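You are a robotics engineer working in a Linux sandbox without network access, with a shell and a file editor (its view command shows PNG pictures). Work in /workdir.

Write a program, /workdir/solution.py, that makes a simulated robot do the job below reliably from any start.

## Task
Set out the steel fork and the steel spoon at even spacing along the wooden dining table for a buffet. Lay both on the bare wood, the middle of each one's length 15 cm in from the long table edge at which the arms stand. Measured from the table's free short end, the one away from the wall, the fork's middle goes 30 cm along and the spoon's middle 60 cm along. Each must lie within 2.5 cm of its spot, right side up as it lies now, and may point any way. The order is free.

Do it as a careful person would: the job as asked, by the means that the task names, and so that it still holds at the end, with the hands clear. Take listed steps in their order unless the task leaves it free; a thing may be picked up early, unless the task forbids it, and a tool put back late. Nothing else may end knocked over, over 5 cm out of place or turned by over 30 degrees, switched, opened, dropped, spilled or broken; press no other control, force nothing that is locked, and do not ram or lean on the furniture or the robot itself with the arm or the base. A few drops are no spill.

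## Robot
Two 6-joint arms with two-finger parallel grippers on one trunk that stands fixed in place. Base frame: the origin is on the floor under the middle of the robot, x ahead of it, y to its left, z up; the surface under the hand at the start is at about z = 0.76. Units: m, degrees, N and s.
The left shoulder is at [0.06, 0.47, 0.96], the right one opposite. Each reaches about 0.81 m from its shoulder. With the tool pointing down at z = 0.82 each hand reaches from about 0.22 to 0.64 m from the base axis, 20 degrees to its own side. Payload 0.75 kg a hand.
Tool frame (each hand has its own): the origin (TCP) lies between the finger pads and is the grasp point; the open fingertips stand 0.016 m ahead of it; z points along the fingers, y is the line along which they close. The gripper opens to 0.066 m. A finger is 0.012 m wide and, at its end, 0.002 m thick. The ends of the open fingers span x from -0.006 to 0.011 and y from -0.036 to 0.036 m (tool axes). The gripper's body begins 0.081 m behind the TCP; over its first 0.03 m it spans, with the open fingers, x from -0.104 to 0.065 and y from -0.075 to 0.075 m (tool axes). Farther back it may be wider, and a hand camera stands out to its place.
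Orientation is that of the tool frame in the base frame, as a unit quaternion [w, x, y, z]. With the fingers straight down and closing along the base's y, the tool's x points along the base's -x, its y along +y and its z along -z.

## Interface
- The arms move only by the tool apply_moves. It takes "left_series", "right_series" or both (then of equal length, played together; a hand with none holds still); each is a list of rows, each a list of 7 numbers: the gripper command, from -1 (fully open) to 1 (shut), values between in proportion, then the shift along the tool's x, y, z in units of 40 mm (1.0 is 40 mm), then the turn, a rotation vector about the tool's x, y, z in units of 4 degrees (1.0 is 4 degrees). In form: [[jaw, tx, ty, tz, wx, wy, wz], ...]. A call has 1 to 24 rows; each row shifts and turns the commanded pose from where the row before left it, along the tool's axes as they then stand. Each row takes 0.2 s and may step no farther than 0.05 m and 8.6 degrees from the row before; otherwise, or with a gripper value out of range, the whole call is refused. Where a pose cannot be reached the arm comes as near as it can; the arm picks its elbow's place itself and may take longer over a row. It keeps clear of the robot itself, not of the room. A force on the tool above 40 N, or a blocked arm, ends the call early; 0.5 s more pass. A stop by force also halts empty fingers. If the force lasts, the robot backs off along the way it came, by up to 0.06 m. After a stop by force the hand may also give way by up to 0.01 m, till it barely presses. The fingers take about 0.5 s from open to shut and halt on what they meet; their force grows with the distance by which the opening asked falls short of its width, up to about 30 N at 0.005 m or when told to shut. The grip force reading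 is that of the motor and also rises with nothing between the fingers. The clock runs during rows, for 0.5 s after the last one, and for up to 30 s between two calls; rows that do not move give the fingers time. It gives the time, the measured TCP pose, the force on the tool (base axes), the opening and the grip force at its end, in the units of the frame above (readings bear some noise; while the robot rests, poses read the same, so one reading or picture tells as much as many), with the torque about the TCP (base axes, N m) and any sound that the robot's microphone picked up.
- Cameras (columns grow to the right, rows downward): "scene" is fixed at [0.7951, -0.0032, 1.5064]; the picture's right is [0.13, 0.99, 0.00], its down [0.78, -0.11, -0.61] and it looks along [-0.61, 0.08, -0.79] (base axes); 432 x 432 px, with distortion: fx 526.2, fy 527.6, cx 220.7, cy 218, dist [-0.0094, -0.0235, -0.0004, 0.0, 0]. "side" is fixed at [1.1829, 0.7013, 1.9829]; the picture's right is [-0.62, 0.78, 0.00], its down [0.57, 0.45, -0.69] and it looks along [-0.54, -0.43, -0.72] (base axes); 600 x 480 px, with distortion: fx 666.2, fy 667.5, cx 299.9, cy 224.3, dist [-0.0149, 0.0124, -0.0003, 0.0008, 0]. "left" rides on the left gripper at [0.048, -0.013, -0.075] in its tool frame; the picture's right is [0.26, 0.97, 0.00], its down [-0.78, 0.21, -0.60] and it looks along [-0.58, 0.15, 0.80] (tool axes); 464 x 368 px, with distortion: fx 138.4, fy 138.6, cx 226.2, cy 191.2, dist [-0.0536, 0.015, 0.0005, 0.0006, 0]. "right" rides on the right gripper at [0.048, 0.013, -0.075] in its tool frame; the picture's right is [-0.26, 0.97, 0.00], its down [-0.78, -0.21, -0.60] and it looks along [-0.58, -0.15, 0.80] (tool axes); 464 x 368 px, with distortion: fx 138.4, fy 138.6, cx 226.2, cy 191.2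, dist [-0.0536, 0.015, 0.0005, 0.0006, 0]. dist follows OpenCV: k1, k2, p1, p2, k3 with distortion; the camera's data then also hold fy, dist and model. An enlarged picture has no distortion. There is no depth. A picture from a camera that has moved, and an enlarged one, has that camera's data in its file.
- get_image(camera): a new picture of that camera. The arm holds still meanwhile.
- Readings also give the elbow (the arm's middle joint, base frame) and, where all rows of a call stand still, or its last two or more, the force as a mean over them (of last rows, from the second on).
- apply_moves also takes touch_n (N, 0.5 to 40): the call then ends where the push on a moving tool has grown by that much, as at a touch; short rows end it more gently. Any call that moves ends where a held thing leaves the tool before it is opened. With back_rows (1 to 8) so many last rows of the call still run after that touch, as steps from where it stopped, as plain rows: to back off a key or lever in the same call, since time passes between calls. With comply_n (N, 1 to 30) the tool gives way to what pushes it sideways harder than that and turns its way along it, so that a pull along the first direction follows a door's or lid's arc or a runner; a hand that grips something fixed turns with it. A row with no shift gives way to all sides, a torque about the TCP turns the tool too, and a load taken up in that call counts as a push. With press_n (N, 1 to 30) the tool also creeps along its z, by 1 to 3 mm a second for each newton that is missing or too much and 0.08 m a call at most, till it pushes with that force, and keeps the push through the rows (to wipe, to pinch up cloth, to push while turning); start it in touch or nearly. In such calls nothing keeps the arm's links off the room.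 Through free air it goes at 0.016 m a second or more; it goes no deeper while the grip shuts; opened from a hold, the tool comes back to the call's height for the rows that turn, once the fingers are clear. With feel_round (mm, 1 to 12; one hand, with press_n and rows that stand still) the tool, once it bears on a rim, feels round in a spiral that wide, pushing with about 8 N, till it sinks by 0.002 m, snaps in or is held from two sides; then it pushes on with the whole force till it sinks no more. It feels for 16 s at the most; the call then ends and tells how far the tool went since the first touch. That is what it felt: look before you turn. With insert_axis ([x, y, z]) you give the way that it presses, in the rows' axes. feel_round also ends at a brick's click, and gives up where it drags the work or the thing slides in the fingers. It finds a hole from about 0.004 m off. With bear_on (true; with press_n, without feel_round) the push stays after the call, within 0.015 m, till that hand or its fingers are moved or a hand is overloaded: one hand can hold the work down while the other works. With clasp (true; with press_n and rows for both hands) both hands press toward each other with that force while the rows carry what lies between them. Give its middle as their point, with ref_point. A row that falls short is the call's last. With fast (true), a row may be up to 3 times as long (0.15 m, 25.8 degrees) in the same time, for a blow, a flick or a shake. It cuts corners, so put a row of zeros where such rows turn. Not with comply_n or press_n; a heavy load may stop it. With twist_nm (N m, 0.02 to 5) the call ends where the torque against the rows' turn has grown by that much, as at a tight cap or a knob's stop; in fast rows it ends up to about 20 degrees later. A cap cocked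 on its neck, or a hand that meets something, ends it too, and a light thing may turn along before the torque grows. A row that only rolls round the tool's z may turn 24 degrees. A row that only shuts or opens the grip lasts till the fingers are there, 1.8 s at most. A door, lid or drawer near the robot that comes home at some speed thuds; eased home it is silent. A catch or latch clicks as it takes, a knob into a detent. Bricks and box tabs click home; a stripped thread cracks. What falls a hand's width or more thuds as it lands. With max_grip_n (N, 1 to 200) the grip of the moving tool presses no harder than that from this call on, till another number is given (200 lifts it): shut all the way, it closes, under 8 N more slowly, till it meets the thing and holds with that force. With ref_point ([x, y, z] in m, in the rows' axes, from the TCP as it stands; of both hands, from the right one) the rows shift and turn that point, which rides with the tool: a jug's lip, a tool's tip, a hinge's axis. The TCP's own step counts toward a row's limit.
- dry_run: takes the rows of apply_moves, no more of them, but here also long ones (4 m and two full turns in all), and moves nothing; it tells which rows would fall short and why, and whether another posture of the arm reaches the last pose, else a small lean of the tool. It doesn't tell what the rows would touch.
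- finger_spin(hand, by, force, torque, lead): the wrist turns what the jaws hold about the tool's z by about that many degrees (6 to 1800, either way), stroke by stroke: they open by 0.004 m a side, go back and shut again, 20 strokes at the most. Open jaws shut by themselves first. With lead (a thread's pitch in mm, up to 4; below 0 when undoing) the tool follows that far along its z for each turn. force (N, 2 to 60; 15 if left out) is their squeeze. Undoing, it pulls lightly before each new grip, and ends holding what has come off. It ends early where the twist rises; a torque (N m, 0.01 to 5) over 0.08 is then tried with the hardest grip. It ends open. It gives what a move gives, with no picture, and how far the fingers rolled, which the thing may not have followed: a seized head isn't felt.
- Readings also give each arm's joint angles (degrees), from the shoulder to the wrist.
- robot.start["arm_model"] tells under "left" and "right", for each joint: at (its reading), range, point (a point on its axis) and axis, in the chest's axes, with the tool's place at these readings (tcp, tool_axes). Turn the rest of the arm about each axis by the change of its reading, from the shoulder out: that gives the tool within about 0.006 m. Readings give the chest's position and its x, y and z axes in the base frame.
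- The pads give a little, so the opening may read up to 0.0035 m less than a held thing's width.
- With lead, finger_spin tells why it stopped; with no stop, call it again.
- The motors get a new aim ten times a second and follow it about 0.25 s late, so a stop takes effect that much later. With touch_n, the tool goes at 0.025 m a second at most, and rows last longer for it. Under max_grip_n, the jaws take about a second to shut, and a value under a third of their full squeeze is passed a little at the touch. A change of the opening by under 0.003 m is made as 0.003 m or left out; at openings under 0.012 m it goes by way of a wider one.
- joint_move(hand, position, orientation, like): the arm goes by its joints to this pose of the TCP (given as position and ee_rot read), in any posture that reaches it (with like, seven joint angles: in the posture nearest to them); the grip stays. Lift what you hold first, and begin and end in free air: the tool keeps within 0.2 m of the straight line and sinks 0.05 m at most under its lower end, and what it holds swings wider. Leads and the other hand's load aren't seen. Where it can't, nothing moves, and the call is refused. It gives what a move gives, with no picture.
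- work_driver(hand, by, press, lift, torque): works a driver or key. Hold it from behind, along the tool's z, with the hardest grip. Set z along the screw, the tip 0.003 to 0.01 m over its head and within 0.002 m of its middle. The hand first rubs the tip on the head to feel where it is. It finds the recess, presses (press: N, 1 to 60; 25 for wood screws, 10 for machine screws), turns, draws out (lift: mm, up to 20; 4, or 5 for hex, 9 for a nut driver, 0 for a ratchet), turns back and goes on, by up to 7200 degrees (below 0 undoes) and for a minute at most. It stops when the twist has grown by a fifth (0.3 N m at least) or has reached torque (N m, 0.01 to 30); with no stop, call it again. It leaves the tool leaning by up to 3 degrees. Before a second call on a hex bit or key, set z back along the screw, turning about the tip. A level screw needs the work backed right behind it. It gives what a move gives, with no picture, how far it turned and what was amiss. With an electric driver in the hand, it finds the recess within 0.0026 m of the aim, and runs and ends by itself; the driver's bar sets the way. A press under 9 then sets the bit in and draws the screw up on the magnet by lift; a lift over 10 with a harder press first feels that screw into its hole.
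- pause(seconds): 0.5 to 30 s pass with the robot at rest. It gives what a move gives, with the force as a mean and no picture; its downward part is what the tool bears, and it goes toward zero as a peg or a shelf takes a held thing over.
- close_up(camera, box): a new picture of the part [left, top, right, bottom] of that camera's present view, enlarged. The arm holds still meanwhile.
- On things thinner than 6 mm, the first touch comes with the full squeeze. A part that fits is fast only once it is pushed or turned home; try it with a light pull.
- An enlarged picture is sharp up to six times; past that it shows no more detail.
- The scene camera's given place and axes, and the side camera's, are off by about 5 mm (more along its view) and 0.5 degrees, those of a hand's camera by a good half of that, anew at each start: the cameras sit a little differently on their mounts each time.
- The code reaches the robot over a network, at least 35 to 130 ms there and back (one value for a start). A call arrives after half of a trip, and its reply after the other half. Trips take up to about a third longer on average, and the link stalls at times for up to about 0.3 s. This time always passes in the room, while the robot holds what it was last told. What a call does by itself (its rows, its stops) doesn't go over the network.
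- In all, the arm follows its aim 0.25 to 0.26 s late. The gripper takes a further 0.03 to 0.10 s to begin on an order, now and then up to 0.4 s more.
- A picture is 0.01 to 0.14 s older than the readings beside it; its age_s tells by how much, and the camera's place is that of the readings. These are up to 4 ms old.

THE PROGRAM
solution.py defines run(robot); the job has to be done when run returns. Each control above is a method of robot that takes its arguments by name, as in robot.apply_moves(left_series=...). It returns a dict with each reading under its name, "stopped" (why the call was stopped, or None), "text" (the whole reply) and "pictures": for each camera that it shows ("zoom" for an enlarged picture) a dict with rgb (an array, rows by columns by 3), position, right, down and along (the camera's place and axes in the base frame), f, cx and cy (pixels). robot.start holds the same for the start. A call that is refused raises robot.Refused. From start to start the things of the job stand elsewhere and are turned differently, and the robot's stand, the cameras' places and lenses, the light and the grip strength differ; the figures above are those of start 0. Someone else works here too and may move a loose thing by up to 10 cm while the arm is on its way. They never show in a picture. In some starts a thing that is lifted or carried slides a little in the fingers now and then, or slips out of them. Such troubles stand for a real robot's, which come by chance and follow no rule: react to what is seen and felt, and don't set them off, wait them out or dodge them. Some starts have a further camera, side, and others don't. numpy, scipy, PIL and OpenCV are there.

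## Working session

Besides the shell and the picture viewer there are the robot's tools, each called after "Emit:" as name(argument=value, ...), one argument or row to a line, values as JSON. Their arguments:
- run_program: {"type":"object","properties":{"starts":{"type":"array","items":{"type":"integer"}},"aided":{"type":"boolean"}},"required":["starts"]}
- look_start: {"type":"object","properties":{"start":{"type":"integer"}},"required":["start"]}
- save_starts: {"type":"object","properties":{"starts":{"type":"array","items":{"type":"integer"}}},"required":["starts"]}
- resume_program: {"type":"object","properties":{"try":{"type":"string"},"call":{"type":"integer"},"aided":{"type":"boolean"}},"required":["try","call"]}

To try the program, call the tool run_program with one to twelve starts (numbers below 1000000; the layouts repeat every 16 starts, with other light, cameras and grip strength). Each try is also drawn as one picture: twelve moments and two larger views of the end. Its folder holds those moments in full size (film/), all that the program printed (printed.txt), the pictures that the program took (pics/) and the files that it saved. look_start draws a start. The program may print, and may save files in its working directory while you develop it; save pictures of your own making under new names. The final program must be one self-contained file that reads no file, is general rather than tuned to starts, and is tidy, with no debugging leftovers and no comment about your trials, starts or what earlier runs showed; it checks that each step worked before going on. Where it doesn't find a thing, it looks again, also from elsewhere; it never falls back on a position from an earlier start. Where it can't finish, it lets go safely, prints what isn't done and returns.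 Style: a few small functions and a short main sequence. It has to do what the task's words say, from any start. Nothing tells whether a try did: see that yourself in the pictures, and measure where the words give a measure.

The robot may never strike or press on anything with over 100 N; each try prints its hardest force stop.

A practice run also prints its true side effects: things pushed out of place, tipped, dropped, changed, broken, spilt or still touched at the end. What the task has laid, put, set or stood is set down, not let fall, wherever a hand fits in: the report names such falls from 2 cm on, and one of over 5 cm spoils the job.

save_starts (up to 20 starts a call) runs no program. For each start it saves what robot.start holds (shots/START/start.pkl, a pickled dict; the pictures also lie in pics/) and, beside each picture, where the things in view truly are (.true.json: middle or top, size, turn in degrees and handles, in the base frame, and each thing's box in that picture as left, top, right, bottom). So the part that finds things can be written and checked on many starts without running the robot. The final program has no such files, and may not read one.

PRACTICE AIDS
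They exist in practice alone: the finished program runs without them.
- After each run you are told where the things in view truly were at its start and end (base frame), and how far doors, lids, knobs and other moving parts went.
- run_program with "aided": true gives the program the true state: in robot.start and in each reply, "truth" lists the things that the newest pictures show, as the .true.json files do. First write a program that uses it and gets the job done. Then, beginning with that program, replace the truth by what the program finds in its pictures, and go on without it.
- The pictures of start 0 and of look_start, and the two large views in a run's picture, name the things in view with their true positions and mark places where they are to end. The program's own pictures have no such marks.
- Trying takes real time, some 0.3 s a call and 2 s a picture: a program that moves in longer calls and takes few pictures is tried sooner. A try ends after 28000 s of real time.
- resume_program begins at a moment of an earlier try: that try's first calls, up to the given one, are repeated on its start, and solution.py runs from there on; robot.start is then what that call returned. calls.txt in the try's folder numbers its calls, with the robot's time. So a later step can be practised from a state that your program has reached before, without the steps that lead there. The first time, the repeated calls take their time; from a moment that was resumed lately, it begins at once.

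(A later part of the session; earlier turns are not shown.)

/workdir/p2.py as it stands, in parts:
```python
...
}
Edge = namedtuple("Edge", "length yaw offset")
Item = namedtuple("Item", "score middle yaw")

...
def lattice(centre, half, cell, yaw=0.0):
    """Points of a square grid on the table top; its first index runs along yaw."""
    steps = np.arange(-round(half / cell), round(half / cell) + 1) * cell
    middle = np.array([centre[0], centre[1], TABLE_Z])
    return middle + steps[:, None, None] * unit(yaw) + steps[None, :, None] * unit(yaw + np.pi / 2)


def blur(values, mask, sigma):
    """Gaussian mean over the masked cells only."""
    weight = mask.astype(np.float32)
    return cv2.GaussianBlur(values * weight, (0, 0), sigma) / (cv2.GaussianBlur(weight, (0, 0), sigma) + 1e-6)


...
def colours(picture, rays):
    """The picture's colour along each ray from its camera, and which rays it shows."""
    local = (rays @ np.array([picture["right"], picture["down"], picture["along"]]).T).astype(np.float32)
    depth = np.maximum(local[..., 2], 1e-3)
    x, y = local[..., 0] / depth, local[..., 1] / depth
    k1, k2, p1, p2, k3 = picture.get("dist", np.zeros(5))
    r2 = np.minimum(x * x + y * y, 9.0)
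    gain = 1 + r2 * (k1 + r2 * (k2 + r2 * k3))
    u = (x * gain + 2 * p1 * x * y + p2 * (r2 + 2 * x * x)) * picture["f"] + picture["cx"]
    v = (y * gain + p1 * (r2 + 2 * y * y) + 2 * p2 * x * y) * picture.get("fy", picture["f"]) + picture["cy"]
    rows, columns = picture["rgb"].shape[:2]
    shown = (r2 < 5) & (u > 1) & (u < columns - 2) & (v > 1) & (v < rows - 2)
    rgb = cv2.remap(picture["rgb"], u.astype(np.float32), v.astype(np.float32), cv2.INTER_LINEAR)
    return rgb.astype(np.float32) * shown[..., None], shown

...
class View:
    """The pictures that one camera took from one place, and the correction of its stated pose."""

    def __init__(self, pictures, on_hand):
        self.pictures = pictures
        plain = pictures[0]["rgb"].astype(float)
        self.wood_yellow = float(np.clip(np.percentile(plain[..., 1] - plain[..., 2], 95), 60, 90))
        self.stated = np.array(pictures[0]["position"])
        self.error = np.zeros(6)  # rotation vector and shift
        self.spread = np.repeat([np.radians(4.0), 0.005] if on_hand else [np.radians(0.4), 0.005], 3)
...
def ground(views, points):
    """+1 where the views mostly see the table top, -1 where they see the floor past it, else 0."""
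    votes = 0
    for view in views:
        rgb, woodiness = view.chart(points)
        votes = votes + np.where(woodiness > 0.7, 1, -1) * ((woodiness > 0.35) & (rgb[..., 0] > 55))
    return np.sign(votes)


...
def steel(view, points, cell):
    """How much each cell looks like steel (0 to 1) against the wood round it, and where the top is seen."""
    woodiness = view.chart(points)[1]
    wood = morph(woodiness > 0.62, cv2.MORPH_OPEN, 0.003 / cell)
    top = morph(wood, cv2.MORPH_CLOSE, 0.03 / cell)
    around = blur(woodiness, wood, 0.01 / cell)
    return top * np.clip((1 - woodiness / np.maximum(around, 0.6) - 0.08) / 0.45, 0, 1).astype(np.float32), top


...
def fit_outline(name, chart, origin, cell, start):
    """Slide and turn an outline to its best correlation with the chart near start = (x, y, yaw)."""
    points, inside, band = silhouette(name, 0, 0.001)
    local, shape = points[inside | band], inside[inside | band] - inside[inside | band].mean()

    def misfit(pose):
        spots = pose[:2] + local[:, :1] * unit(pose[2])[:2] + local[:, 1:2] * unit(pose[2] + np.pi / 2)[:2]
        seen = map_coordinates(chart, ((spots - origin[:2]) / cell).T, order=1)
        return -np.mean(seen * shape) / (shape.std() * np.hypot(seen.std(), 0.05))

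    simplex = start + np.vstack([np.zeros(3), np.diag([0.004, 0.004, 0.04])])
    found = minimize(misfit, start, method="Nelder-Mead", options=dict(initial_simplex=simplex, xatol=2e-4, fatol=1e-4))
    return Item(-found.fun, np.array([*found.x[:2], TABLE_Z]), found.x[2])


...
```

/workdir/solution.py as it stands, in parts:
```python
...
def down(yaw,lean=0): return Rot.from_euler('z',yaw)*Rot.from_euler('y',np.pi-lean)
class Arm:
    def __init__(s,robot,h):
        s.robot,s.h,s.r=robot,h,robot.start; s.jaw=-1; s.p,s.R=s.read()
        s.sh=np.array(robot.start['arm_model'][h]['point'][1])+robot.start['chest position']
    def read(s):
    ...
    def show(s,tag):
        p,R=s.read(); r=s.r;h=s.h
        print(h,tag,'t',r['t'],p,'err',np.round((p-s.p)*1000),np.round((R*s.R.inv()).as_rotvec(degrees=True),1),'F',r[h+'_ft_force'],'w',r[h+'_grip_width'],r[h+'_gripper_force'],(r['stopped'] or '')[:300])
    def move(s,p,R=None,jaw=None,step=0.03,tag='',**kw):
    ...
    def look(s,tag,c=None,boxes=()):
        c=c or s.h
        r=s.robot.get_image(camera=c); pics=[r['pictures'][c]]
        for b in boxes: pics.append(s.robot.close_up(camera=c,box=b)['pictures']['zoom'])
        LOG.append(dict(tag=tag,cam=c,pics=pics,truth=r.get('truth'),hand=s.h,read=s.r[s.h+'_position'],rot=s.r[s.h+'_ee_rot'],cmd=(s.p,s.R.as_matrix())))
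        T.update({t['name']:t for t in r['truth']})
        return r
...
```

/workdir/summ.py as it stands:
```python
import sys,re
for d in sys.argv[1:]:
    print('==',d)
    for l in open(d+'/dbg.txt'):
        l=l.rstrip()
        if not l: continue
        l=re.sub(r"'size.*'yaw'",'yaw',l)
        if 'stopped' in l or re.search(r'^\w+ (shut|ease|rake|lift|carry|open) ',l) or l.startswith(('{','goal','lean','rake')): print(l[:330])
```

```bash
cd /workdir && python3 summ.py runs/008_start33 | cut -c1-210 | head -40
```

```text
== runs/008_start33
{'name': 'fork', 'centre': [0.514, 0.186, 0.762], yaw: -90.0, 'tilt': 0, 'foot_top_z': [0.76, 0.763]}
{'name': 'fork', 'centre': [0.514, 0.186, 0.762], yaw: -90.0, 'tilt': 0, 'foot_top_z': [0.76, 0.763]}
lean 0.0 side 0.0
left ease t 25.7 [0.5162 0.1847 0.7762] err [ 2. -1.  8.] [-0.4 -0.4  0.1] F [-8.3, 5.4, 9.7] w 0.0367 2.6
left shut t 26.6 [0.5142 0.1831 0.776 ] err [ 0. -3.  8.] [-0.3 -0.  -0.2] F [-11.1, 5.8, 9.3] w 0.0133 31.8
left lift t 28.0 [0.5077 0.1875 0.8004] err [ -6.   2. -21.] [ 1.1  2.2 -0. ] F [-1.7, 0.9, -8.6] w 0.0136 0.0
{'name': 'fork', 'centre': [0.508, 0.19, 0.763], yaw: -91.0, 'tilt': 1, 'foot_top_z': [0.761, 0.766]}
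left carry t 29.0 [0.5076 0.187  0.8045] err [0. 0. 0.] [0. 0. 0.] F [-11.7, 6.1, -0.7] w 0.0 25.6 stopped in row 1 (left hand): the held thing left the tool; the commanded pose is now the measured one
{'name': 'fork', 'centre': [0.508, 0.19, 0.762], yaw: -91.0, 'tilt': 0, 'foot_top_z': [0.76, 0.763]}
left open t 30.8 [0.5075 0.1871 0.8047] err [-0.  0.  0.] [ 0.1  0.1 -0. ] F [0.9, -0.5, 0.1] w 0.033 0.0
goal [0.4  0.17 0.76] {'name': 'fork', 'centre': [0.508, 0.19, 0.762], yaw: -91.0, 'tilt': 0, 'foot_top_z': [0.76, 0.763]}
{'name': 'fork', 'centre': [0.508, 0.19, 0.762], yaw: -91.0, 'tilt': 0, 'foot_top_z': [0.76, 0.763]}
{'name': 'fork', 'centre': [0.508, 0.19, 0.762], yaw: -91.0, 'tilt': 0, 'foot_top_z': [0.76, 0.763]}
lean 0.0 side 0.0
left ease t 43.0 [0.5115 0.1882 0.7763] err [ 3. -2.  8.] [-0.3 -0.8 -0.1] F [-4.5, 2.4, 6.9] w 0.0364 1.2
left shut t 44.0 [0.5105 0.1878 0.7762] err [ 2. -2.  8.] [-0.3 -0.5 -0.1] F [-7.0, 4.4, 7.7] w 0.0133 31.9
left lift t 46.1 [0.5028 0.1927 0.8025] err [0. 0. 0.] [0. 0. 0.] F [3.3, -2.6, 0.6] w 0.0 22.5 stopped in row 4 (left hand): the held thing left the tool; the commanded pose is now the measured one
{'name': 'fork', 'centre': [0.502, 0.197, 0.762], yaw: -92.0, 'tilt': 0, 'foot_top_z': [0.76, 0.763]}
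left open t 47.5 [0.5027 0.1927 0.8024] err [-0.  0. -0.] [0. 0. 0.] F [2.3, -1.3, -0.6] w 0.033 0.0
goal [0.4  0.17 0.76] {'name': 'fork', 'centre': [0.502, 0.197, 0.762], yaw: -92.0, 'tilt': 0, 'foot_top_z': [0.76, 0.763]}
{'name': 'fork', 'centre': [0.502, 0.197, 0.762], yaw: -92.0, 'tilt': 0, 'foot_top_z': [0.76, 0.763]}
{'name': 'fork', 'centre': [0.502, 0.197, 0.762], yaw: -92.0, 'tilt': 0, 'foot_top_z': [0.76, 0.763]}
lean 0.0 side 0.0
left ease t 60.8 [0.5055 0.1954 0.7763] err [ 3. -2. 11.] [-0.5 -0.8 -0.1] F [0.8, -0.5, 10.9] w 0.0369 2.8
left shut t 61.8 [0.5039 0.1944 0.7759] err [ 2. -3. 11.] [-0.5 -0.5 -0.3] F [-3.5, 1.7, 9.6] w 0.0133 32.2
left lift t 63.1 [0.4969 0.1988 0.8022] err [ -5.   2. -19.] [ 0.9  1.8 -0.2] F [-1.3, 0.7, -10.0] w 0.0133 31.6
{'name': 'fork', 'centre': [0.497, 0.202, 0.788], yaw: -93.0, 'tilt': 3, 'foot_top_z': [0.785, 0.792]}
left carry t 65.0 [0.4006 0.1732 0.7968] err [ 1.  3. -9.] [ 1.   1.  -0.1] F [14.3, -12.0, -7.5] w 0.0133 31.6
{'name': 'fork', 'centre': [0.401, 0.177, 0.783], yaw: -93.0, 'tilt': 2, 'foot_top_z': [0.78, 0.786]}
left ease t 71.1 [0.4049 0.1678 0.7762] err [ 5. -2.  8.] [-0.6 -0.9 -0.1] F [1.7, -1.2, 7.4] w 0.0133 31.7
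left ease t 71.9 [0.4048 0.1678 0.7763] err [ 5. -2.  6.] [-0.6 -0.9 -0.1] F [1.2, -0.8, 3.4] w 0.0133 31.9
left open t 73.3 [0.4068 0.1678 0.7765] err [ 7. -2.  6.] [-0.7 -1.3 -0.1] F [7.1, -5.4, 0.8] w 0.0331 0.1
goal [0.4  0.17 0.76] {'name': 'fork', 'centre': [0.406, 0.17, 0.762], yaw: -93.0, 'tilt': 0, 'foot_top_z': [0.76, 0.763]}
{'name': 'spoon', 'centre': [0.371, -0.028, 0.764], yaw: 0.0, 'tilt': 0, 'foot_top_z': [0.76, 0.767]}
{'name': 'spoon', 'centre': [0.371, -0.028, 0.764], yaw: 0.0, 'tilt': 0, 'foot_top_z': [0.76, 0.767]}
lean 0.0 side 0.0
right ease t 91.1 [ 0.3726 -0.0249  0.7766] err [2. 3. 6.] [ 0.5 -0.1 -0.2] F [-4.0, -6.2, 11.0] w 0.0369 2.1
right shut t 92.0 [ 0.3736 -0.0266  0.7763] err [3. 1. 5.] [ 0.3 -0.1 -0.2] F [-0.7, -0.5, 9.7] w 0.0129 31.8
right lift t 94.2 [ 0.3679 -0.0339  0.798 ] err [0. 0. 0.] [0. 0. 0.] F [3.0, 3.1, 0.4] w 0.0 25.5 stopped in row 4 (right hand): the held thing left the tool; the commanded pose is now the measured one
```

```bash
cd /workdir && cp solution.py aided_old.py && cat > main.py <<'EOF'
"""Set out the fork and the spoon on their spots along the dining table.

Pictures are charted onto the plane of the table top, and their camera poses are corrected until
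they agree on the grain of the wood. That puts the table's edges, the utensils and the true pose
of a hand into one frame.
"""
import itertools
from collections import namedtuple

import cv2
import numpy as np
from scipy.ndimage import map_coordinates
from scipy.optimize import least_squares, minimize
from scipy.spatial.distance import cdist
from scipy.spatial.transform import Rotation as Rot

SPOTS = {"fork": (0.30, 0.15), "spoon": (0.60, 0.15)}  # from the free end, in from the near edge
OUTLINES = {  # stations from the handle's end to the tip, and the half width at each
    "fork": ([-0.096, 0.017, 0.036, 0.048, 0.096], [0.0085, 0.005, 0.006, 0.012, 0.012]),
    "spoon": ([-0.094, 0.012, 0.035, 0.041, 0.051, 0.065, 0.079, 0.09, 0.096],
              [0.0085, 0.005, 0.007, 0.013, 0.018, 0.021, 0.018, 0.012, 0.003]),
}
TABLE_Z = 0.76
NEAR_TOLERANCE, FAR_TOLERANCE = 0.011, 0.019  # as seen by a hand, and by the fixed cameras
ROUNDS = 20
TIP, WRIST = 0.016, 0.2  # the fingertips ahead of the TCP, the wrist behind it
STRETCH = 0.588  # the most that is asked from shoulder to wrist
OPEN, WIDE, AJAR, SHUT = -1.0, -0.6, -0.1, 1.0
WIDE_BOXES, CLOSE_BOXES = [[20, 0, 240, 175], [224, 0, 444, 175]], [[100, 0, 360, 220]]
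UP, FLAT = np.array([0.0, 0.0, 1.0]), np.array([1.0, 1.0, 0.0])

Edge = namedtuple("Edge", "length yaw offset")
Item = namedtuple("Item", "score middle yaw")


class Setback(Exception):
    """A step did not work."""


def expect(condition, trouble):
    if not condition:
        raise Setback(trouble)


# ---------------------------------------------------------------- geometry

def unit(yaw):
    return np.array([np.cos(yaw), np.sin(yaw), 0.0])


def gap(a, b):
    return np.hypot(a[0] - b[0], a[1] - b[1])


def fold(yaw, near):
    """Of the two directions along a line, the one closer to near."""
    return near + (yaw - near + np.pi / 2) % np.pi - np.pi / 2


def downward(yaw):
    """The tool pointing down, with its fingers closing across the direction yaw."""
    return Rot.from_euler("yz", [np.pi, yaw])


def lattice(centre, half, cell, yaw=0.0):
    """Points of a square grid on the table top; its first index runs along yaw."""
    steps = np.arange(-round(half / cell), round(half / cell) + 1) * cell
    middle = np.array([centre[0], centre[1], TABLE_Z])
    return middle + steps[:, None, None] * unit(yaw) + steps[None, :, None] * unit(yaw + np.pi / 2)


def clearance(item, place, others):
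    """How far the item, laid at place, would stay from the other utensil, axis to axis."""
    stations = np.linspace(-0.095, 0.095, 15)[:, None]
    axis = place + stations * unit(item.yaw)
    return min((cdist(axis, other.middle + stations * unit(other.yaw)).min() for other in others), default=1.0)


# ---------------------------------------------------------------- pictures

def blur(values, mask, sigma):
    """Gaussian mean over the masked cells only."""
    weight = mask.astype(np.float32)
    return cv2.GaussianBlur(values * weight, (0, 0), sigma) / (cv2.GaussianBlur(weight, (0, 0), sigma) + 1e-6)


def morph(mask, operation, radius):
    size = 2 * max(1, round(radius)) + 1
    disc = cv2.getStructuringElement(cv2.MORPH_ELLIPSE, (size, size))
    return cv2.morphologyEx(mask.astype(np.uint8), operation, disc) > 0


def colours(picture, rays):
    """The picture's colour along each ray from its camera, and which rays it shows."""
    local = (rays @ np.array([picture["right"], picture["down"], picture["along"]]).T).astype(np.float32)
    depth = np.maximum(local[..., 2], 1e-3)
    x, y = local[..., 0] / depth, local[..., 1] / depth
    k1, k2, p1, p2, k3 = picture.get("dist", np.zeros(5))
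    r2 = np.minimum(x * x + y * y, 9.0)
    gain = 1 + r2 * (k1 + r2 * (k2 + r2 * k3))
    u = (x * gain + 2 * p1 * x * y + p2 * (r2 + 2 * x * x)) * picture["f"] + picture["cx"]
    v = (y * gain + p1 * (r2 + 2 * y * y) + 2 * p2 * x * y) * picture.get("fy", picture["f"]) + picture["cy"]
    rows, columns = picture["rgb"].shape[:2]
    shown = (r2 < 5) & (u > 1) & (u < columns - 2) & (v > 1) & (v < rows - 2)
    rgb = cv2.remap(picture["rgb"], u.astype(np.float32), v.astype(np.float32), cv2.INTER_LINEAR)
    return rgb.astype(np.float32) * shown[..., None], shown


class View:
    """The pictures that one camera took from one place, and the correction of its stated pose."""

    def __init__(self, camera, plain, enlarged=()):
        self.camera, self.plain, self.enlarged = camera, plain, enlarged
        self.on_hand = camera in ("left", "right")
        yellow = plain["rgb"][..., 1].astype(float) - plain["rgb"][..., 2]
        self.wood_yellow = float(np.clip(np.percentile(yellow, 95), 60, 90))
        self.stated = np.array(plain["position"])
        self.error = np.zeros(6)  # rotation vector and shift
        self.spread = np.repeat([np.radians(4.0 if self.on_hand else 0.4), 0.005], 3)

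    def rays(self, points):
        return (points - self.stated - self.error[3:]) @ Rot.from_rotvec(self.error[:3]).as_matrix()

    def hits(self, rays, error):
        """Where the rays meet the table top under a given correction."""
        start, rays = self.stated + error[3:], rays @ Rot.from_rotvec(error[:3]).as_matrix().T
        return start[:2] + rays[:, :2] * ((TABLE_Z - start[2]) / rays[:, 2:])

    def chart(self, points):
        """Colour and woodiness at points: about 0.9 on the table top, 0.5 on the floor, less on all else."""
        rays = self.rays(points)
        rgb, shown = colours(self.plain, rays)
        for picture in self.enlarged:
            sharp, inside = colours(picture, rays)
            inside &= shown
            rgb[inside] = sharp[inside] * rgb[inside].sum(0) / (sharp[inside].sum(0) + 1)
        red, green, blue = np.moveaxis(rgb, -1, 0)
        return rgb, (green - blue) / np.sqrt(0.3 * self.wood_yellow * (red + 30))


def photograph(robot, camera, boxes=None):
    """A new view with enlargements of the given boxes, or else of its four quarters."""
    plain = robot.get_image(camera=camera)["pictures"][camera]
    if boxes is None:
        height, width = plain["rgb"].shape[0] // 2, plain["rgb"].shape[1] // 2
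        boxes = [[x, y, x + width, y + height] for x in (0, width) for y in (0, height)]
    return View(camera, plain, [robot.close_up(camera=camera, box=box)["pictures"]["zoom"] for box in boxes])


# ---------------------------------------------------------------- aligning views on the grain

def grain(view, points, cell, scale):
    """Texture of the wood at the given scale, free of shading, and where it is valid."""
    rgb, woodiness = view.chart(points)
    wood = morph(cv2.GaussianBlur(woodiness, (0, 0), 0.003 / cell) > 0.62, cv2.MORPH_ERODE, 0.004 / cell)
    light = np.log(rgb[..., 1] + rgb[..., 2] + 12)
    detail = blur(light, wood, scale / cell) - blur(light, wood, 4 * scale / cell)
    return wood * detail / np.sqrt(blur(detail ** 2, wood, 8 * scale / cell) + 1e-5), wood


def aim_roughly(view, references, centre, half):
    """Search all small turns of a hand's camera for the one at which its grain fits the references."""
    cell, scale = 0.004, max(0.003, 0.012 * (view.stated[2] - TABLE_Z))
    points = lattice(centre, half, cell)
    charts, masks = zip(*(grain(other, points, cell, scale) for other in references))
    known = np.pad(sum(charts) / np.sqrt(np.maximum(1, sum(masks))), 1)
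    values, valid = grain(view, points, cell, scale)
    stride = 1 + valid.sum() // 2500
    rays, values = view.rays(points[valid][::stride]), values[valid][::stride]

    def fit(turn):
        cells = np.rint((view.hits(rays, np.r_[turn, 0, 0, 0]) - points[0, 0, :2]) / cell) + 1
        cells = np.clip(cells, 0, len(known) - 1).astype(int)
        return known[cells[:, 0], cells[:, 1]] @ values

    view.error[:3] = max(np.radians(list(itertools.product(np.arange(-9, 9.1, 1.2), repeat=3))), key=fit)


def match_patches(first, second, reach):
    """Pairs of cells at which patches of one grain chart are found again in another."""
    (a, a_valid), (b, b_valid) = first, second
    size, pairs = 14, []
    cover = cv2.blur((a_valid & b_valid).astype(np.float32), (2 * size + 1, 2 * size + 1))
    far = size + reach
    for i, j in itertools.product(range(far, len(a) - far, size), repeat=2):
        if cover[i, j] < 0.8:
            continue
        score = cv2.matchTemplate(b[i - far:i + far + 1, j - far:j + far + 1],
                                  a[i - size:i + size + 1, j - size:j + size + 1], cv2.TM_CCOEFF_NORMED)
        p, q = np.unravel_index(score.argmax(), score.shape)
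        if score[p, q] > 0.5 and 0 < p < 2 * reach and 0 < q < 2 * reach:
            fine = [(s[0] - s[2]) / (2 * (s[0] - 2 * s[1] + s[2]) - 1e-9)
                    for s in (score[p - 1:p + 2, q], score[p, q - 1:q + 2])]
            pairs.append([(i, j, 0), (i + p - reach + fine[0], j + q - reach + fine[1], 0)])
    return np.array(pairs).reshape(-1, 2, 3)


def adjust(views, links, cell):
    """Correct the views so that the linked rays meet on the table; count the pairs that then do."""
    def gaps(errors):
        tried = dict(zip(views, errors.reshape(-1, 6)))
        return np.concatenate([(a.hits(a_rays, tried[a]) - b.hits(b_rays, tried.get(b, b.error)))
                               / (1 + tried[a][5] / (a.stated[2] - TABLE_Z))
                               for a, a_rays, b, b_rays in links]) / cell

    errors, spread = np.ravel([view.error for view in views]), np.ravel([view.spread for view in views])
    for width in (8, 4, 2, 1, 1):
        weight = 1 / np.hypot(1, np.linalg.norm(gaps(errors), axis=1, keepdims=True) / width)
        errors = least_squares(lambda e: np.r_[(gaps(e) * weight).ravel(), e / spread], errors, x_scale=spread).x
    for view, error in zip(views, errors.reshape(-1, 6)):
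        view.error = error
    return int(np.sum(np.linalg.norm(gaps(errors), axis=1) < 1))


def align(views, references, centre, half, cell=0.002):
    """Make the views agree with each other and with the references; count the agreeing patches."""
    for view in views:
        if view.on_hand:
            aim_roughly(view, references or [other for other in views if not other.on_hand], centre, half)
    points = lattice(centre, half, cell)
    charts = {view: grain(view, points, cell, cell) for view in references}
    for reach in (12, 5):
        charts.update({view: grain(view, points, cell, cell) for view in views})
        links = []
        for a, b in [*itertools.combinations(views, 2), *itertools.product(views, references)]:
            found = points[0, 0] + match_patches(charts[a], charts[b], reach) * cell
            links.append((a, a.rays(found[:, 0]), b, b.rays(found[:, 1])))
        agreeing = adjust(views, links, cell)
    return agreeing


# ---------------------------------------------------------------- the table

class Table:
    """The frame at the table's free near corner, with the aligned views that later ones refer to."""

    def __init__(self, near, end):
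        self.yaw, self.inward, self.along = near.yaw, unit(near.yaw), unit(end.yaw)
        self.corner = near.offset * self.inward + end.offset * self.along + TABLE_Z * UP
        self.centre = self.point(0.42, 0.22)
        self.views = []

    def point(self, along, inward):
        return self.corner + along * self.along + inward * self.inward

    def margin(self, point):
        return min((point - self.corner) @ self.along, (point - self.corner) @ self.inward)


def ground(views, points):
    """+1 where the views mostly see the table top, -1 where they see the floor past it, else 0."""
    votes = 0
    for view in views:
        rgb, woodiness = view.chart(points)
        votes = votes + np.where(woodiness > 0.68, 1, -1) * ((woodiness > 0.35) & (rgb[..., 0] > 55))
    return np.sign(votes)


def best_edge(points, sides, yaws, cell, band, lowest):
    """The line with top on one side and floor on the other over the greatest length; yaw points into the top."""
    bins, count, edges = np.arange(lowest - band, 1.5, cell), round(band / cell), []
    for yaw in yaws:
        total = np.cumsum(np.histogram(points @ unit(yaw), bins, weights=sides)[0])
        strips = (total[count:] - total[:-count]) * cell / count
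        lengths = np.sqrt(np.maximum(0, strips[count:]) * np.maximum(0, -strips[:-count]))
        edges.append(Edge(lengths.max(), yaw, bins[lengths.argmax() + count + 1]))
    return max(edges)


def find_table(views, yaws, cell, band):
    """The long edge before the robot and the short end that has floor, not wall, beyond it; or None."""
    points = lattice((0.5, 0), 1.1, cell, yaw=0.3)
    sides = ground(views, points)
    points, sides = points[sides != 0], sides[sides != 0]
    near = best_edge(points, sides, yaws, cell, band, lowest=0.1)
    beside = abs(points @ unit(near.yaw) - near.offset - 0.25) < 0.25
    end = best_edge(points[beside], sides[beside], [near.yaw - np.pi / 2, near.yaw + np.pi / 2], cell, 0.1, -1.5)
    return Table(near, end) if near.length > 0.3 and end.length > 0.18 else None


# ---------------------------------------------------------------- the utensils

def steel(view, points, cell):
    """How much each cell looks like steel (0 to 1) against the wood round it, and where the top is seen."""
    woodiness = view.chart(points)[1]
    wood = morph(woodiness > 0.62, cv2.MORPH_OPEN, 0.003 / cell)
    top = morph(wood, cv2.MORPH_CLOSE, 0.03 / cell)
    around = np.maximum(blur(woodiness, wood, 0.01 / cell), 0.6)
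    return top * np.clip((0.92 - woodiness / around) / 0.45, 0, 1), top


def silhouette(name, yaw, cell):
    """Grid points in a utensil's own axes, those inside its outline, and those in a band round it."""
    points = lattice((0, 0), 0.11, cell, -yaw)
    inside = abs(points[..., 1]) < np.interp(points[..., 0], *OUTLINES[name], left=0, right=0)
    return points, inside, morph(inside, cv2.MORPH_DILATE, 0.008 / cell) & ~inside


def candidates(chart, middles, cell, count=6):
    """The poses (x, y, yaw) at which the chart looks most like a utensil."""
    best, yaws = -1, 0
    for yaw in np.radians(np.arange(0, 360, 6)):
        _, inside, band = silhouette("fork", yaw, cell)
        score = cv2.matchTemplate(chart, np.float32(inside / inside.sum() - band / band.sum()), cv2.TM_CCORR)
        yaws, best = np.where(score > best, yaw, yaws), np.maximum(score, best)
    for _ in range(count):
        peak = np.unravel_index(best.argmax(), best.shape)
        away, yaw = middles - middles[peak], yaws[peak]
        best[np.hypot(away @ unit(yaw) / 0.15, away @ unit(yaw + np.pi / 2) / 0.025) < 1] = -1
        yield np.r_[middles[peak][:2], yaw]


def fit_outline(name, chart, origin, cell, start):
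    """Slide and turn an outline from the pose start to its best correlation with the chart."""
    points, inside, band = silhouette(name, 0, 0.001)
    local, shape = points[inside | band], inside[inside | band] - inside[inside | band].mean()

    def misfit(pose):
        spots = pose[:2] + local[:, :1] * unit(pose[2])[:2] + local[:, 1:2] * unit(pose[2] + np.pi / 2)[:2]
        seen = map_coordinates(chart, ((spots - origin[:2]) / cell).T, order=1)
        return -np.mean(seen * shape) / (shape.std() * np.hypot(seen.std(), 0.05))

    simplex = start + np.vstack([np.zeros(3), np.diag([0.004, 0.004, 0.04])])
    found = minimize(misfit, start, method="Nelder-Mead", options=dict(initial_simplex=simplex, xatol=2e-4))
    return Item(-found.fun, np.r_[found.x[:2], TABLE_Z], found.x[2])


def find_items(views, centre, half, cell=0.002):
    """The utensils that the views show round centre, by name."""
    points = lattice(centre, half + 0.11, cell)
    charts, masks = zip(*(steel(view, points + 0.003 * UP, cell) for view in views))
    chart = np.float32(sum(charts) / np.maximum(1, sum(masks)))
    fits = [(name, fit_outline(name, chart, points[0, 0], cell, start + [0, 0, flip]))
            for start in candidates(chart, lattice(centre, half, cell), cell)
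            for name in OUTLINES for flip in (0, np.pi)]
    items = {}
    for name, fit in sorted(fits, key=lambda pair: -pair[1].score):
        if fit.score > 0.7 and name not in items and all(gap(fit.middle, i.middle) > 0.02 for i in items.values()):
            items[name] = fit
    return items


# ---------------------------------------------------------------- the arms

class Arm:
    """One arm, with its last command and with how far its true pose lies from its readings."""

    def __init__(self, robot, side):
        self.robot, self.side, self.reply = robot, side, robot.start
        self.sign = 1 if side == "left" else -1
        self.shoulder = np.add(robot.start["chest position"], robot.start["arm_model"][side]["point"][1])
        self.position, self.rotation = self.measured()
        self.jaw, self.offset, self.twist = OPEN, np.zeros(3), Rot.identity()

    def reading(self, name):
        return self.reply[f"{self.side}_{name}"]

    def measured(self):
        return np.array(self.reading("position")), Rot.from_quat(np.roll(self.reading("ee_rot"), -1))

    def holds(self):
        return self.jaw == SHUT and self.reading("grip_width") > 0.004 and self.reading("gripper_force") > 5

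    def distance(self, point):
        return gap(point, self.shoulder)

    def azimuth(self, point):
        return np.arctan2(point[1] - self.shoulder[1], point[0] - self.shoulder[0])

    def move(self, position, rotation=None, step=0.035):
        """Go to a pose along a straight line; tell whether the hand got there."""
        rotation = self.rotation if rotation is None else rotation
        shift, turn = position - self.position, (self.rotation.inv() * rotation).as_rotvec()
        count = int(np.ceil(max(1, np.linalg.norm(shift) / step, np.degrees(np.linalg.norm(turn)) / 7)))
        axes = [self.rotation * Rot.from_rotvec(turn * row / count) for row in range(count)]
        rows = [np.r_[self.jaw, now.inv().apply(shift / count) / 0.04, np.degrees(turn / count) / 4].tolist()
                for now in axes]
        for first in range(0, count, 24):
            self.reply = self.robot.apply_moves(**{f"{self.side}_series": rows[first:first + 24]})
            if self.reply["stopped"]:
                self.position, self.rotation = self.measured()
                return False
        self.position, self.rotation = position, rotation
        return gap(self.measured()[0], position) < 0.025

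    def grip(self, jaw):
        """Set the fingers; a stop by force halts them, so the order may need repeating."""
        self.jaw = jaw
        return self.move(self.position) or self.move(self.position)

    def hover(self, point, height, yaw):
        """Hold the open hand upright above a point, or as near to it as the arm reaches."""
        reach = np.sqrt((STRETCH - 0.01) ** 2 - (TABLE_Z + height + WRIST - self.shoulder[2]) ** 2)
        foot = self.shoulder * FLAT + min(reach, self.distance(point)) * unit(self.azimuth(point))
        self.jaw = OPEN
        return self.move(foot + (TABLE_Z + height) * UP, downward(yaw))

    def park(self, turn=0.0):
        """Hold the hand high up before its shoulder, clear of the table and of the cameras' sight."""
        return self.hover([0.3, 0.42 * self.sign], 0.34, self.sign * turn)

    def calibrate(self, view):
        """Learn the hand's true pose from an aligned view of its camera."""
        lever = self.measured()[0] - view.stated
        self.twist = Rot.from_rotvec(view.error[:3])
        self.offset = view.error[3:] + self.twist.apply(lever) - lever

    def level(self, yaw):
        """The commanded rotation at which the tool truly points down."""
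        return self.twist.inv() * downward(yaw)

    def pose(self, point, height, rotation, toward, most):
        """The command for fingertips above a point, leaning toward a direction as far as the reach needs; or None."""
        for lean in np.radians(np.arange(0, most, 0.5)):
            leaned = Rot.from_rotvec(lean * np.cross(unit(toward), UP)) * rotation
            position = point + (TIP + height) * UP - (self.twist * leaned).apply([0, 0, TIP]) * FLAT - self.offset
            if np.linalg.norm(position - leaned.apply([0, 0, WRIST]) - self.shoulder) < STRETCH:
                return position, leaned
        return None

    def above(self, height):
        """The commanded position at which the fingertips stand that high, straight over where they are."""
        return self.position * FLAT + (TABLE_Z + TIP + height - self.offset[2]) * UP

    def land(self):
        """Lower the fingertips in small steps till the table stops them, then ease off; tell whether it did."""
        self.move(self.above(0.002), step=0.006)
        heights = [np.inf, self.measured()[0][2]]
        for _ in range(12):
            self.move(self.position - 0.003 * UP)
            heights.append(self.measured()[0][2])
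            if heights[-3] - heights[-1] < 0.0015 and heights[-1] - self.position[2] > 0.005:
                self.move(self.position + 0.005 * UP)
                return True
        return False

    def let_go(self):
        """Set down whatever is held, open the fingers and rise clear."""
        if self.holds():
            self.land()
            self.move(self.position + 0.002 * UP)
        self.grip(min(self.jaw, AJAR))
        if self.position[2] < self.above(0.05)[2]:
            self.move(self.above(0.06), step=0.02)


# ---------------------------------------------------------------- looking

def sweep(robot, arms, table, inward):
    """Views from the hands' cameras at three places along the table."""
    points, views = [table.point(along, inward) for along in (0.12, 0.36, 0.6)], []
    for arm in arms:
        for point in points:
            if arm is min(arms, key=lambda other: other.distance(point)):
                arm.hover(point, 0.34, table.yaw - arm.sign * np.radians(15))
                views.append(photograph(robot, arm.side, WIDE_BOXES))
        arm.park()
    return views


def survey(robot, arms):
    """Find the table's corner roughly from all cameras, then exactly from above it."""
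    seen = [View(camera, picture) for camera, picture in robot.start["pictures"].items()]
    cameras = [view.camera for view in seen if not view.on_hand]
    for turn in np.radians([0, 50, -50]):
        for arm in arms:
            arm.park(turn)
        fixed = [photograph(robot, camera) for camera in cameras]
        seen += fixed + [photograph(robot, arm.side, []) for arm in arms]
        guess = find_table(seen, np.radians(np.arange(-75, 76, 1.5)), cell=0.008, band=0.06)
        if guess is None:
            continue
        views = sweep(robot, arms, guess, 0.13)
        agreeing = align(views + fixed, [], guess.centre, 0.5)
        table = find_table(views, guess.yaw + np.radians(np.arange(-10, 10, 0.1)), cell=0.003, band=0.02)
        if agreeing > 200 and table and gap(table.centre, guess.centre) < 0.15:
            table.views = views + fixed
            return table
        seen += views
    raise Setback("the table's edges were not found")


def find_both(robot, arms, table):
    """Where the utensils lie now: by the fixed cameras and, for any that these miss, by the hands'."""
    for arm in arms:
        arm.park()
    views = []
    for earlier in table.views:
        if not earlier.on_hand:
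            views.append(photograph(robot, earlier.camera))
            views[-1].error = earlier.error
    items = find_items(views, table.centre, 0.42)
    for inward in (0.2, 0.35):
        if len(items) < len(SPOTS):
            views = sweep(robot, arms, table, inward)
            align(views, table.views, table.centre, 0.5)
            items = {**items, **find_items(views, table.centre, 0.42)}
    return items


def inspect(arm, table, name, item, height):
    """Look at a utensil from close above, which also tells where the hand truly is."""
    expect(arm.hover(item.middle - 0.01 * unit(item.yaw), height, item.yaw), f"the hand did not get above the {name}")
    view = photograph(arm.robot, arm.side, CLOSE_BOXES)
    expect(align([view], table.views, item.middle, 0.25) > 30, f"the wood round the {name} was not recognised")
    arm.calibrate(view)
    seen = find_items([view], item.middle, 0.12).get(name)
    expect(seen and gap(seen.middle, item.middle) < 0.04, f"the {name} was not where it had been")
    return seen._replace(yaw=fold(seen.yaw, item.yaw))


# ---------------------------------------------------------------- handling

def pick(arm, name, pose):
    """Pinch a utensil's middle with the fingertips on the table, and lift it a little."""
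    arm.jaw = AJAR
    expect(arm.move(*pose) and arm.land(), f"the fingers did not get down to the {name}")
    arm.grip(SHUT)
    expect(arm.holds(), f"the fingers missed the {name}")
    arm.move(arm.above(0.04), step=0.015)
    expect(arm.holds(), f"the {name} slipped as it was lifted")


def put(arm, name, place):
    """Carry the held utensil low over the table and set it down at place."""
    pose = arm.pose(place, 0.026, arm.rotation, arm.azimuth(place), most=25)
    expect(pose, f"the place for the {name} is out of reach")
    arrived = arm.move(*pose, step=0.02)
    expect(arm.holds(), f"the {name} slipped as it was carried")
    expect(arrived, f"the {name} did not get to its place")
    arm.let_go()


def rake(arm, table, name, item):
    """Draw a utensil that lies too far out for a pinch nearer, broadside, with both fingertips."""
    yaw = fold(item.yaw + np.pi / 2, arm.azimuth(item.middle))
    pose = arm.pose(item.middle + 0.035 * unit(yaw), 0.03, arm.level(yaw), yaw, most=42)
    expect(pose and table.margin(item.middle - 0.08 * unit(yaw)) > 0.05, f"the {name} is out of reach")
    arm.jaw = WIDE
    expect(arm.move(*pose) and arm.land(), f"the fingers did not get behind the {name}")
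    arm.move(arm.position - 0.11 * unit(yaw), step=0.008)
    arm.move(arm.position + 0.01 * unit(yaw))
    arm.let_go()


def plan(arms, table, items, astray):
    """The utensil with the clearest spot, the arm for it, and the clear place in reach nearest to that spot."""
    def room(name, place):
        return clearance(items[name], place, [item for other, item in items.items() if other != name])

    name = max(astray, key=lambda name: room(name, table.point(*SPOTS[name])))
    spot, middle = table.point(*SPOTS[name]), items[name].middle
    arm = min(arms, key=lambda arm: 10 * max(arm.distance(middle), 0.6) + arm.distance(spot))
    reach = max(STRETCH, min(arm.distance(spot) for arm in arms))
    places = [spot] + [table.point(along, inward) for along in np.arange(0.14, 0.65, 0.02) for inward in (0.13, 0.2, 0.27)]
    places = [place for place in places if arm.distance(place) <= reach and room(name, place) > 0.045]
    expect(places, f"there is no clear place for the {name}")
    return name, arm, min(places, key=lambda place: gap(place, spot))


def bring(arm, table, name, item, place):
    """Move a utensil toward place; tell whether the hand's camera then sees it on its spot."""
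    item = item._replace(yaw=fold(item.yaw, arm.azimuth(item.middle)))
    for _ in range(4):
        item = inspect(arm, table, name, item, 0.16)
        if gap(item.middle, place) < NEAR_TOLERANCE:
            return gap(item.middle, table.point(*SPOTS[name])) < NEAR_TOLERANCE
        item = inspect(arm, table, name, item, 0.065)
        pose = arm.pose(item.middle, 0.02, arm.level(item.yaw), item.yaw, most=30)
        if pose is None:
            rake(arm, table, name, item)
            return False
        pick(arm, name, pose)
        put(arm, name, place)
        item = item._replace(middle=place)
    return False


def set_out(robot, arms, table):
    """Look and act in turn till both utensils lie on their spots; give the names of any that don't."""
    placed = {}
    for remaining in range(ROUNDS, -1, -1):
        items = find_both(robot, arms, table)
        done = {name for name, item in items.items()
                if placed.get(name) and gap(item.middle, table.point(*SPOTS[name])) < FAR_TOLERANCE}
        astray = [name for name in items if name not in done]
        if not astray or not remaining:
            return [name for name in SPOTS if name not in done]
        try:
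            name, arm, place = plan(arms, table, items, astray)
            placed[name] = False
            placed[name] = bring(arm, table, name, items[name], place)
        except Setback as trouble:
            print(f"Looking again: {trouble}.")
            for arm in arms:
                arm.let_go()


def run(robot):
    arms = [Arm(robot, side) for side in ("left", "right")]
    try:
        missing = set_out(robot, arms, survey(robot, arms))
        expect(not missing, "not seen on its spot: " + ", ".join(missing))
        print("The fork and the spoon lie on their spots.")
    except (Setback, robot.Refused) as trouble:
        print(f"Not done: {trouble}.")
        for arm in arms:
            arm.let_go()
            arm.park()
EOF
cat > devtail.py <<'EOF'


# ---- dev only
import pickle as _pk, builtins as _b, time as _t
_LOG=[]
def _d(*a):
    with open('dbg.txt','a') as f: _b.print(*a,file=f)
np.set_printoptions(precision=3,suppress=True,linewidth=200)
def _wrap(name,show):
    f=globals()[name]
    def g(*a,**k):
        t=_t.time(); r=f(*a,**k); _d(name,'%.1fs'%(_t.time()-t),show(r,*a)); return r
    globals()[name]=g
_wrap('align',lambda r,v,*a:(r,[(x.camera,np.degrees(x.error[:3]).round(1),(x.error[3:]*1000).round()) for x in v]))
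_wrap('best_edge',lambda r,*a:np.array([r.length,np.degrees(r.yaw),r.offset]))
_wrap('find_items',lambda r,*a:{n:(round(i.score,2),i.middle[:2],round(np.degrees(i.yaw)%360)) for n,i in r.items()})
_wrap('plan',lambda r,*a:(r[0],r[1].side,r[2]))
_wrap('survey',lambda r,*a:(r.point(0.3,0.15),r.point(0.6,0.15)))
_mv=Arm.move
def _move(s,p,R=None,step=0.035):
    ok=_mv(s,p,R,step); m,Q=s.measured()
    _d('   ',s.side,'t',s.reply['t'],m,'err',((m-s.position)*1000).round(),'lean %.0f'%np.degrees(np.arccos(-(s.twist*Q).apply([0,0,1])[2])),'F',s.reading('ft_force'),'w',s.reading('grip_width'),s.reading('gripper_force'),'' if ok else 'FAIL '+str(s.reply['stopped'])[:90])
    return ok
Arm.move=_move
_ph=photograph
def photograph(robot,camera,boxes=None):
    v=_ph(robot,camera,boxes); _LOG.append(dict(camera=camera,plain=v.plain,enlarged=v.enlarged,view=v)); return v
def print(*a): _b.print(*a); _d('PRINT',*a)
_run=run
def run(robot):
    PRE(robot)
    try: _run(robot)
    finally:
        for l in _LOG: l['error']=l.pop('view').error
        _pk.dump(dict(start=robot.start['pictures'],log=_LOG),open('log.pkl','wb'))
def PRE(robot): pass
EOF
cat main.py devtail.py > solution.py; wc main.py; python3 -c "import solution"
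```

```text
  609  3685 29166 main.py
```

Emit:
run_program(
  starts=[48,85],
)

```text
start 48: the program ran to its end; ended at 96 s after 122 calls; force stops 0; side effects: none; picture: runs/010_start48/film.png
truly, at the start (base frame, m): fork middle [0.485, 0.207, 0.762], turned -90.0 degrees; dining table top [0.7, -0.2, 0.76], turned -90.0 degrees; spoon middle [0.361, -0.038, 0.764], turned 0.0 degrees
truly, at the end (base frame, m): fork middle [0.405, 0.168, 0.762], turned -89.0 degrees; dining table top [0.7, -0.2, 0.76], turned -90.0 degrees; spoon middle [0.4, -0.13, 0.764], turned -1.0 degrees; place mat middle [0.43, -0.48, 0.764], turned -90.0 degrees
The fork and the spoon lie on their spots.

start 85: the program ran to its end; ended at 117 s after 147 calls; force stops 0; side effects: none; picture: runs/010_start85/film.png
truly, at the start (base frame, m): fork middle [0.597, 0.806, 0.762], turned -45.0 degrees; dining table top [0.919, 0.636, 0.76], turned -45.0 degrees; spoon middle [0.549, 0.604, 0.764], turned 45.0 degrees
truly, at the end (base frame, m): fork middle [0.449, 0.683, 0.762], turned -42.0 degrees; dining table top [0.919, 0.636, 0.76], turned -45.0 degrees; spoon middle [0.666, 0.466, 0.764], turned 44.0 degrees; radiator valve knob middle [0.556, -0.606, 0.88], turned to 0.0 degrees (shut 0.0, open 240.0)
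truly, parts that move: radiator valve knob turns from 0 (shut) to 240 (open) degrees: 0 at the start, 0 to 0 on the way, 0 at the end
The fork and the spoon lie on their spots.
```

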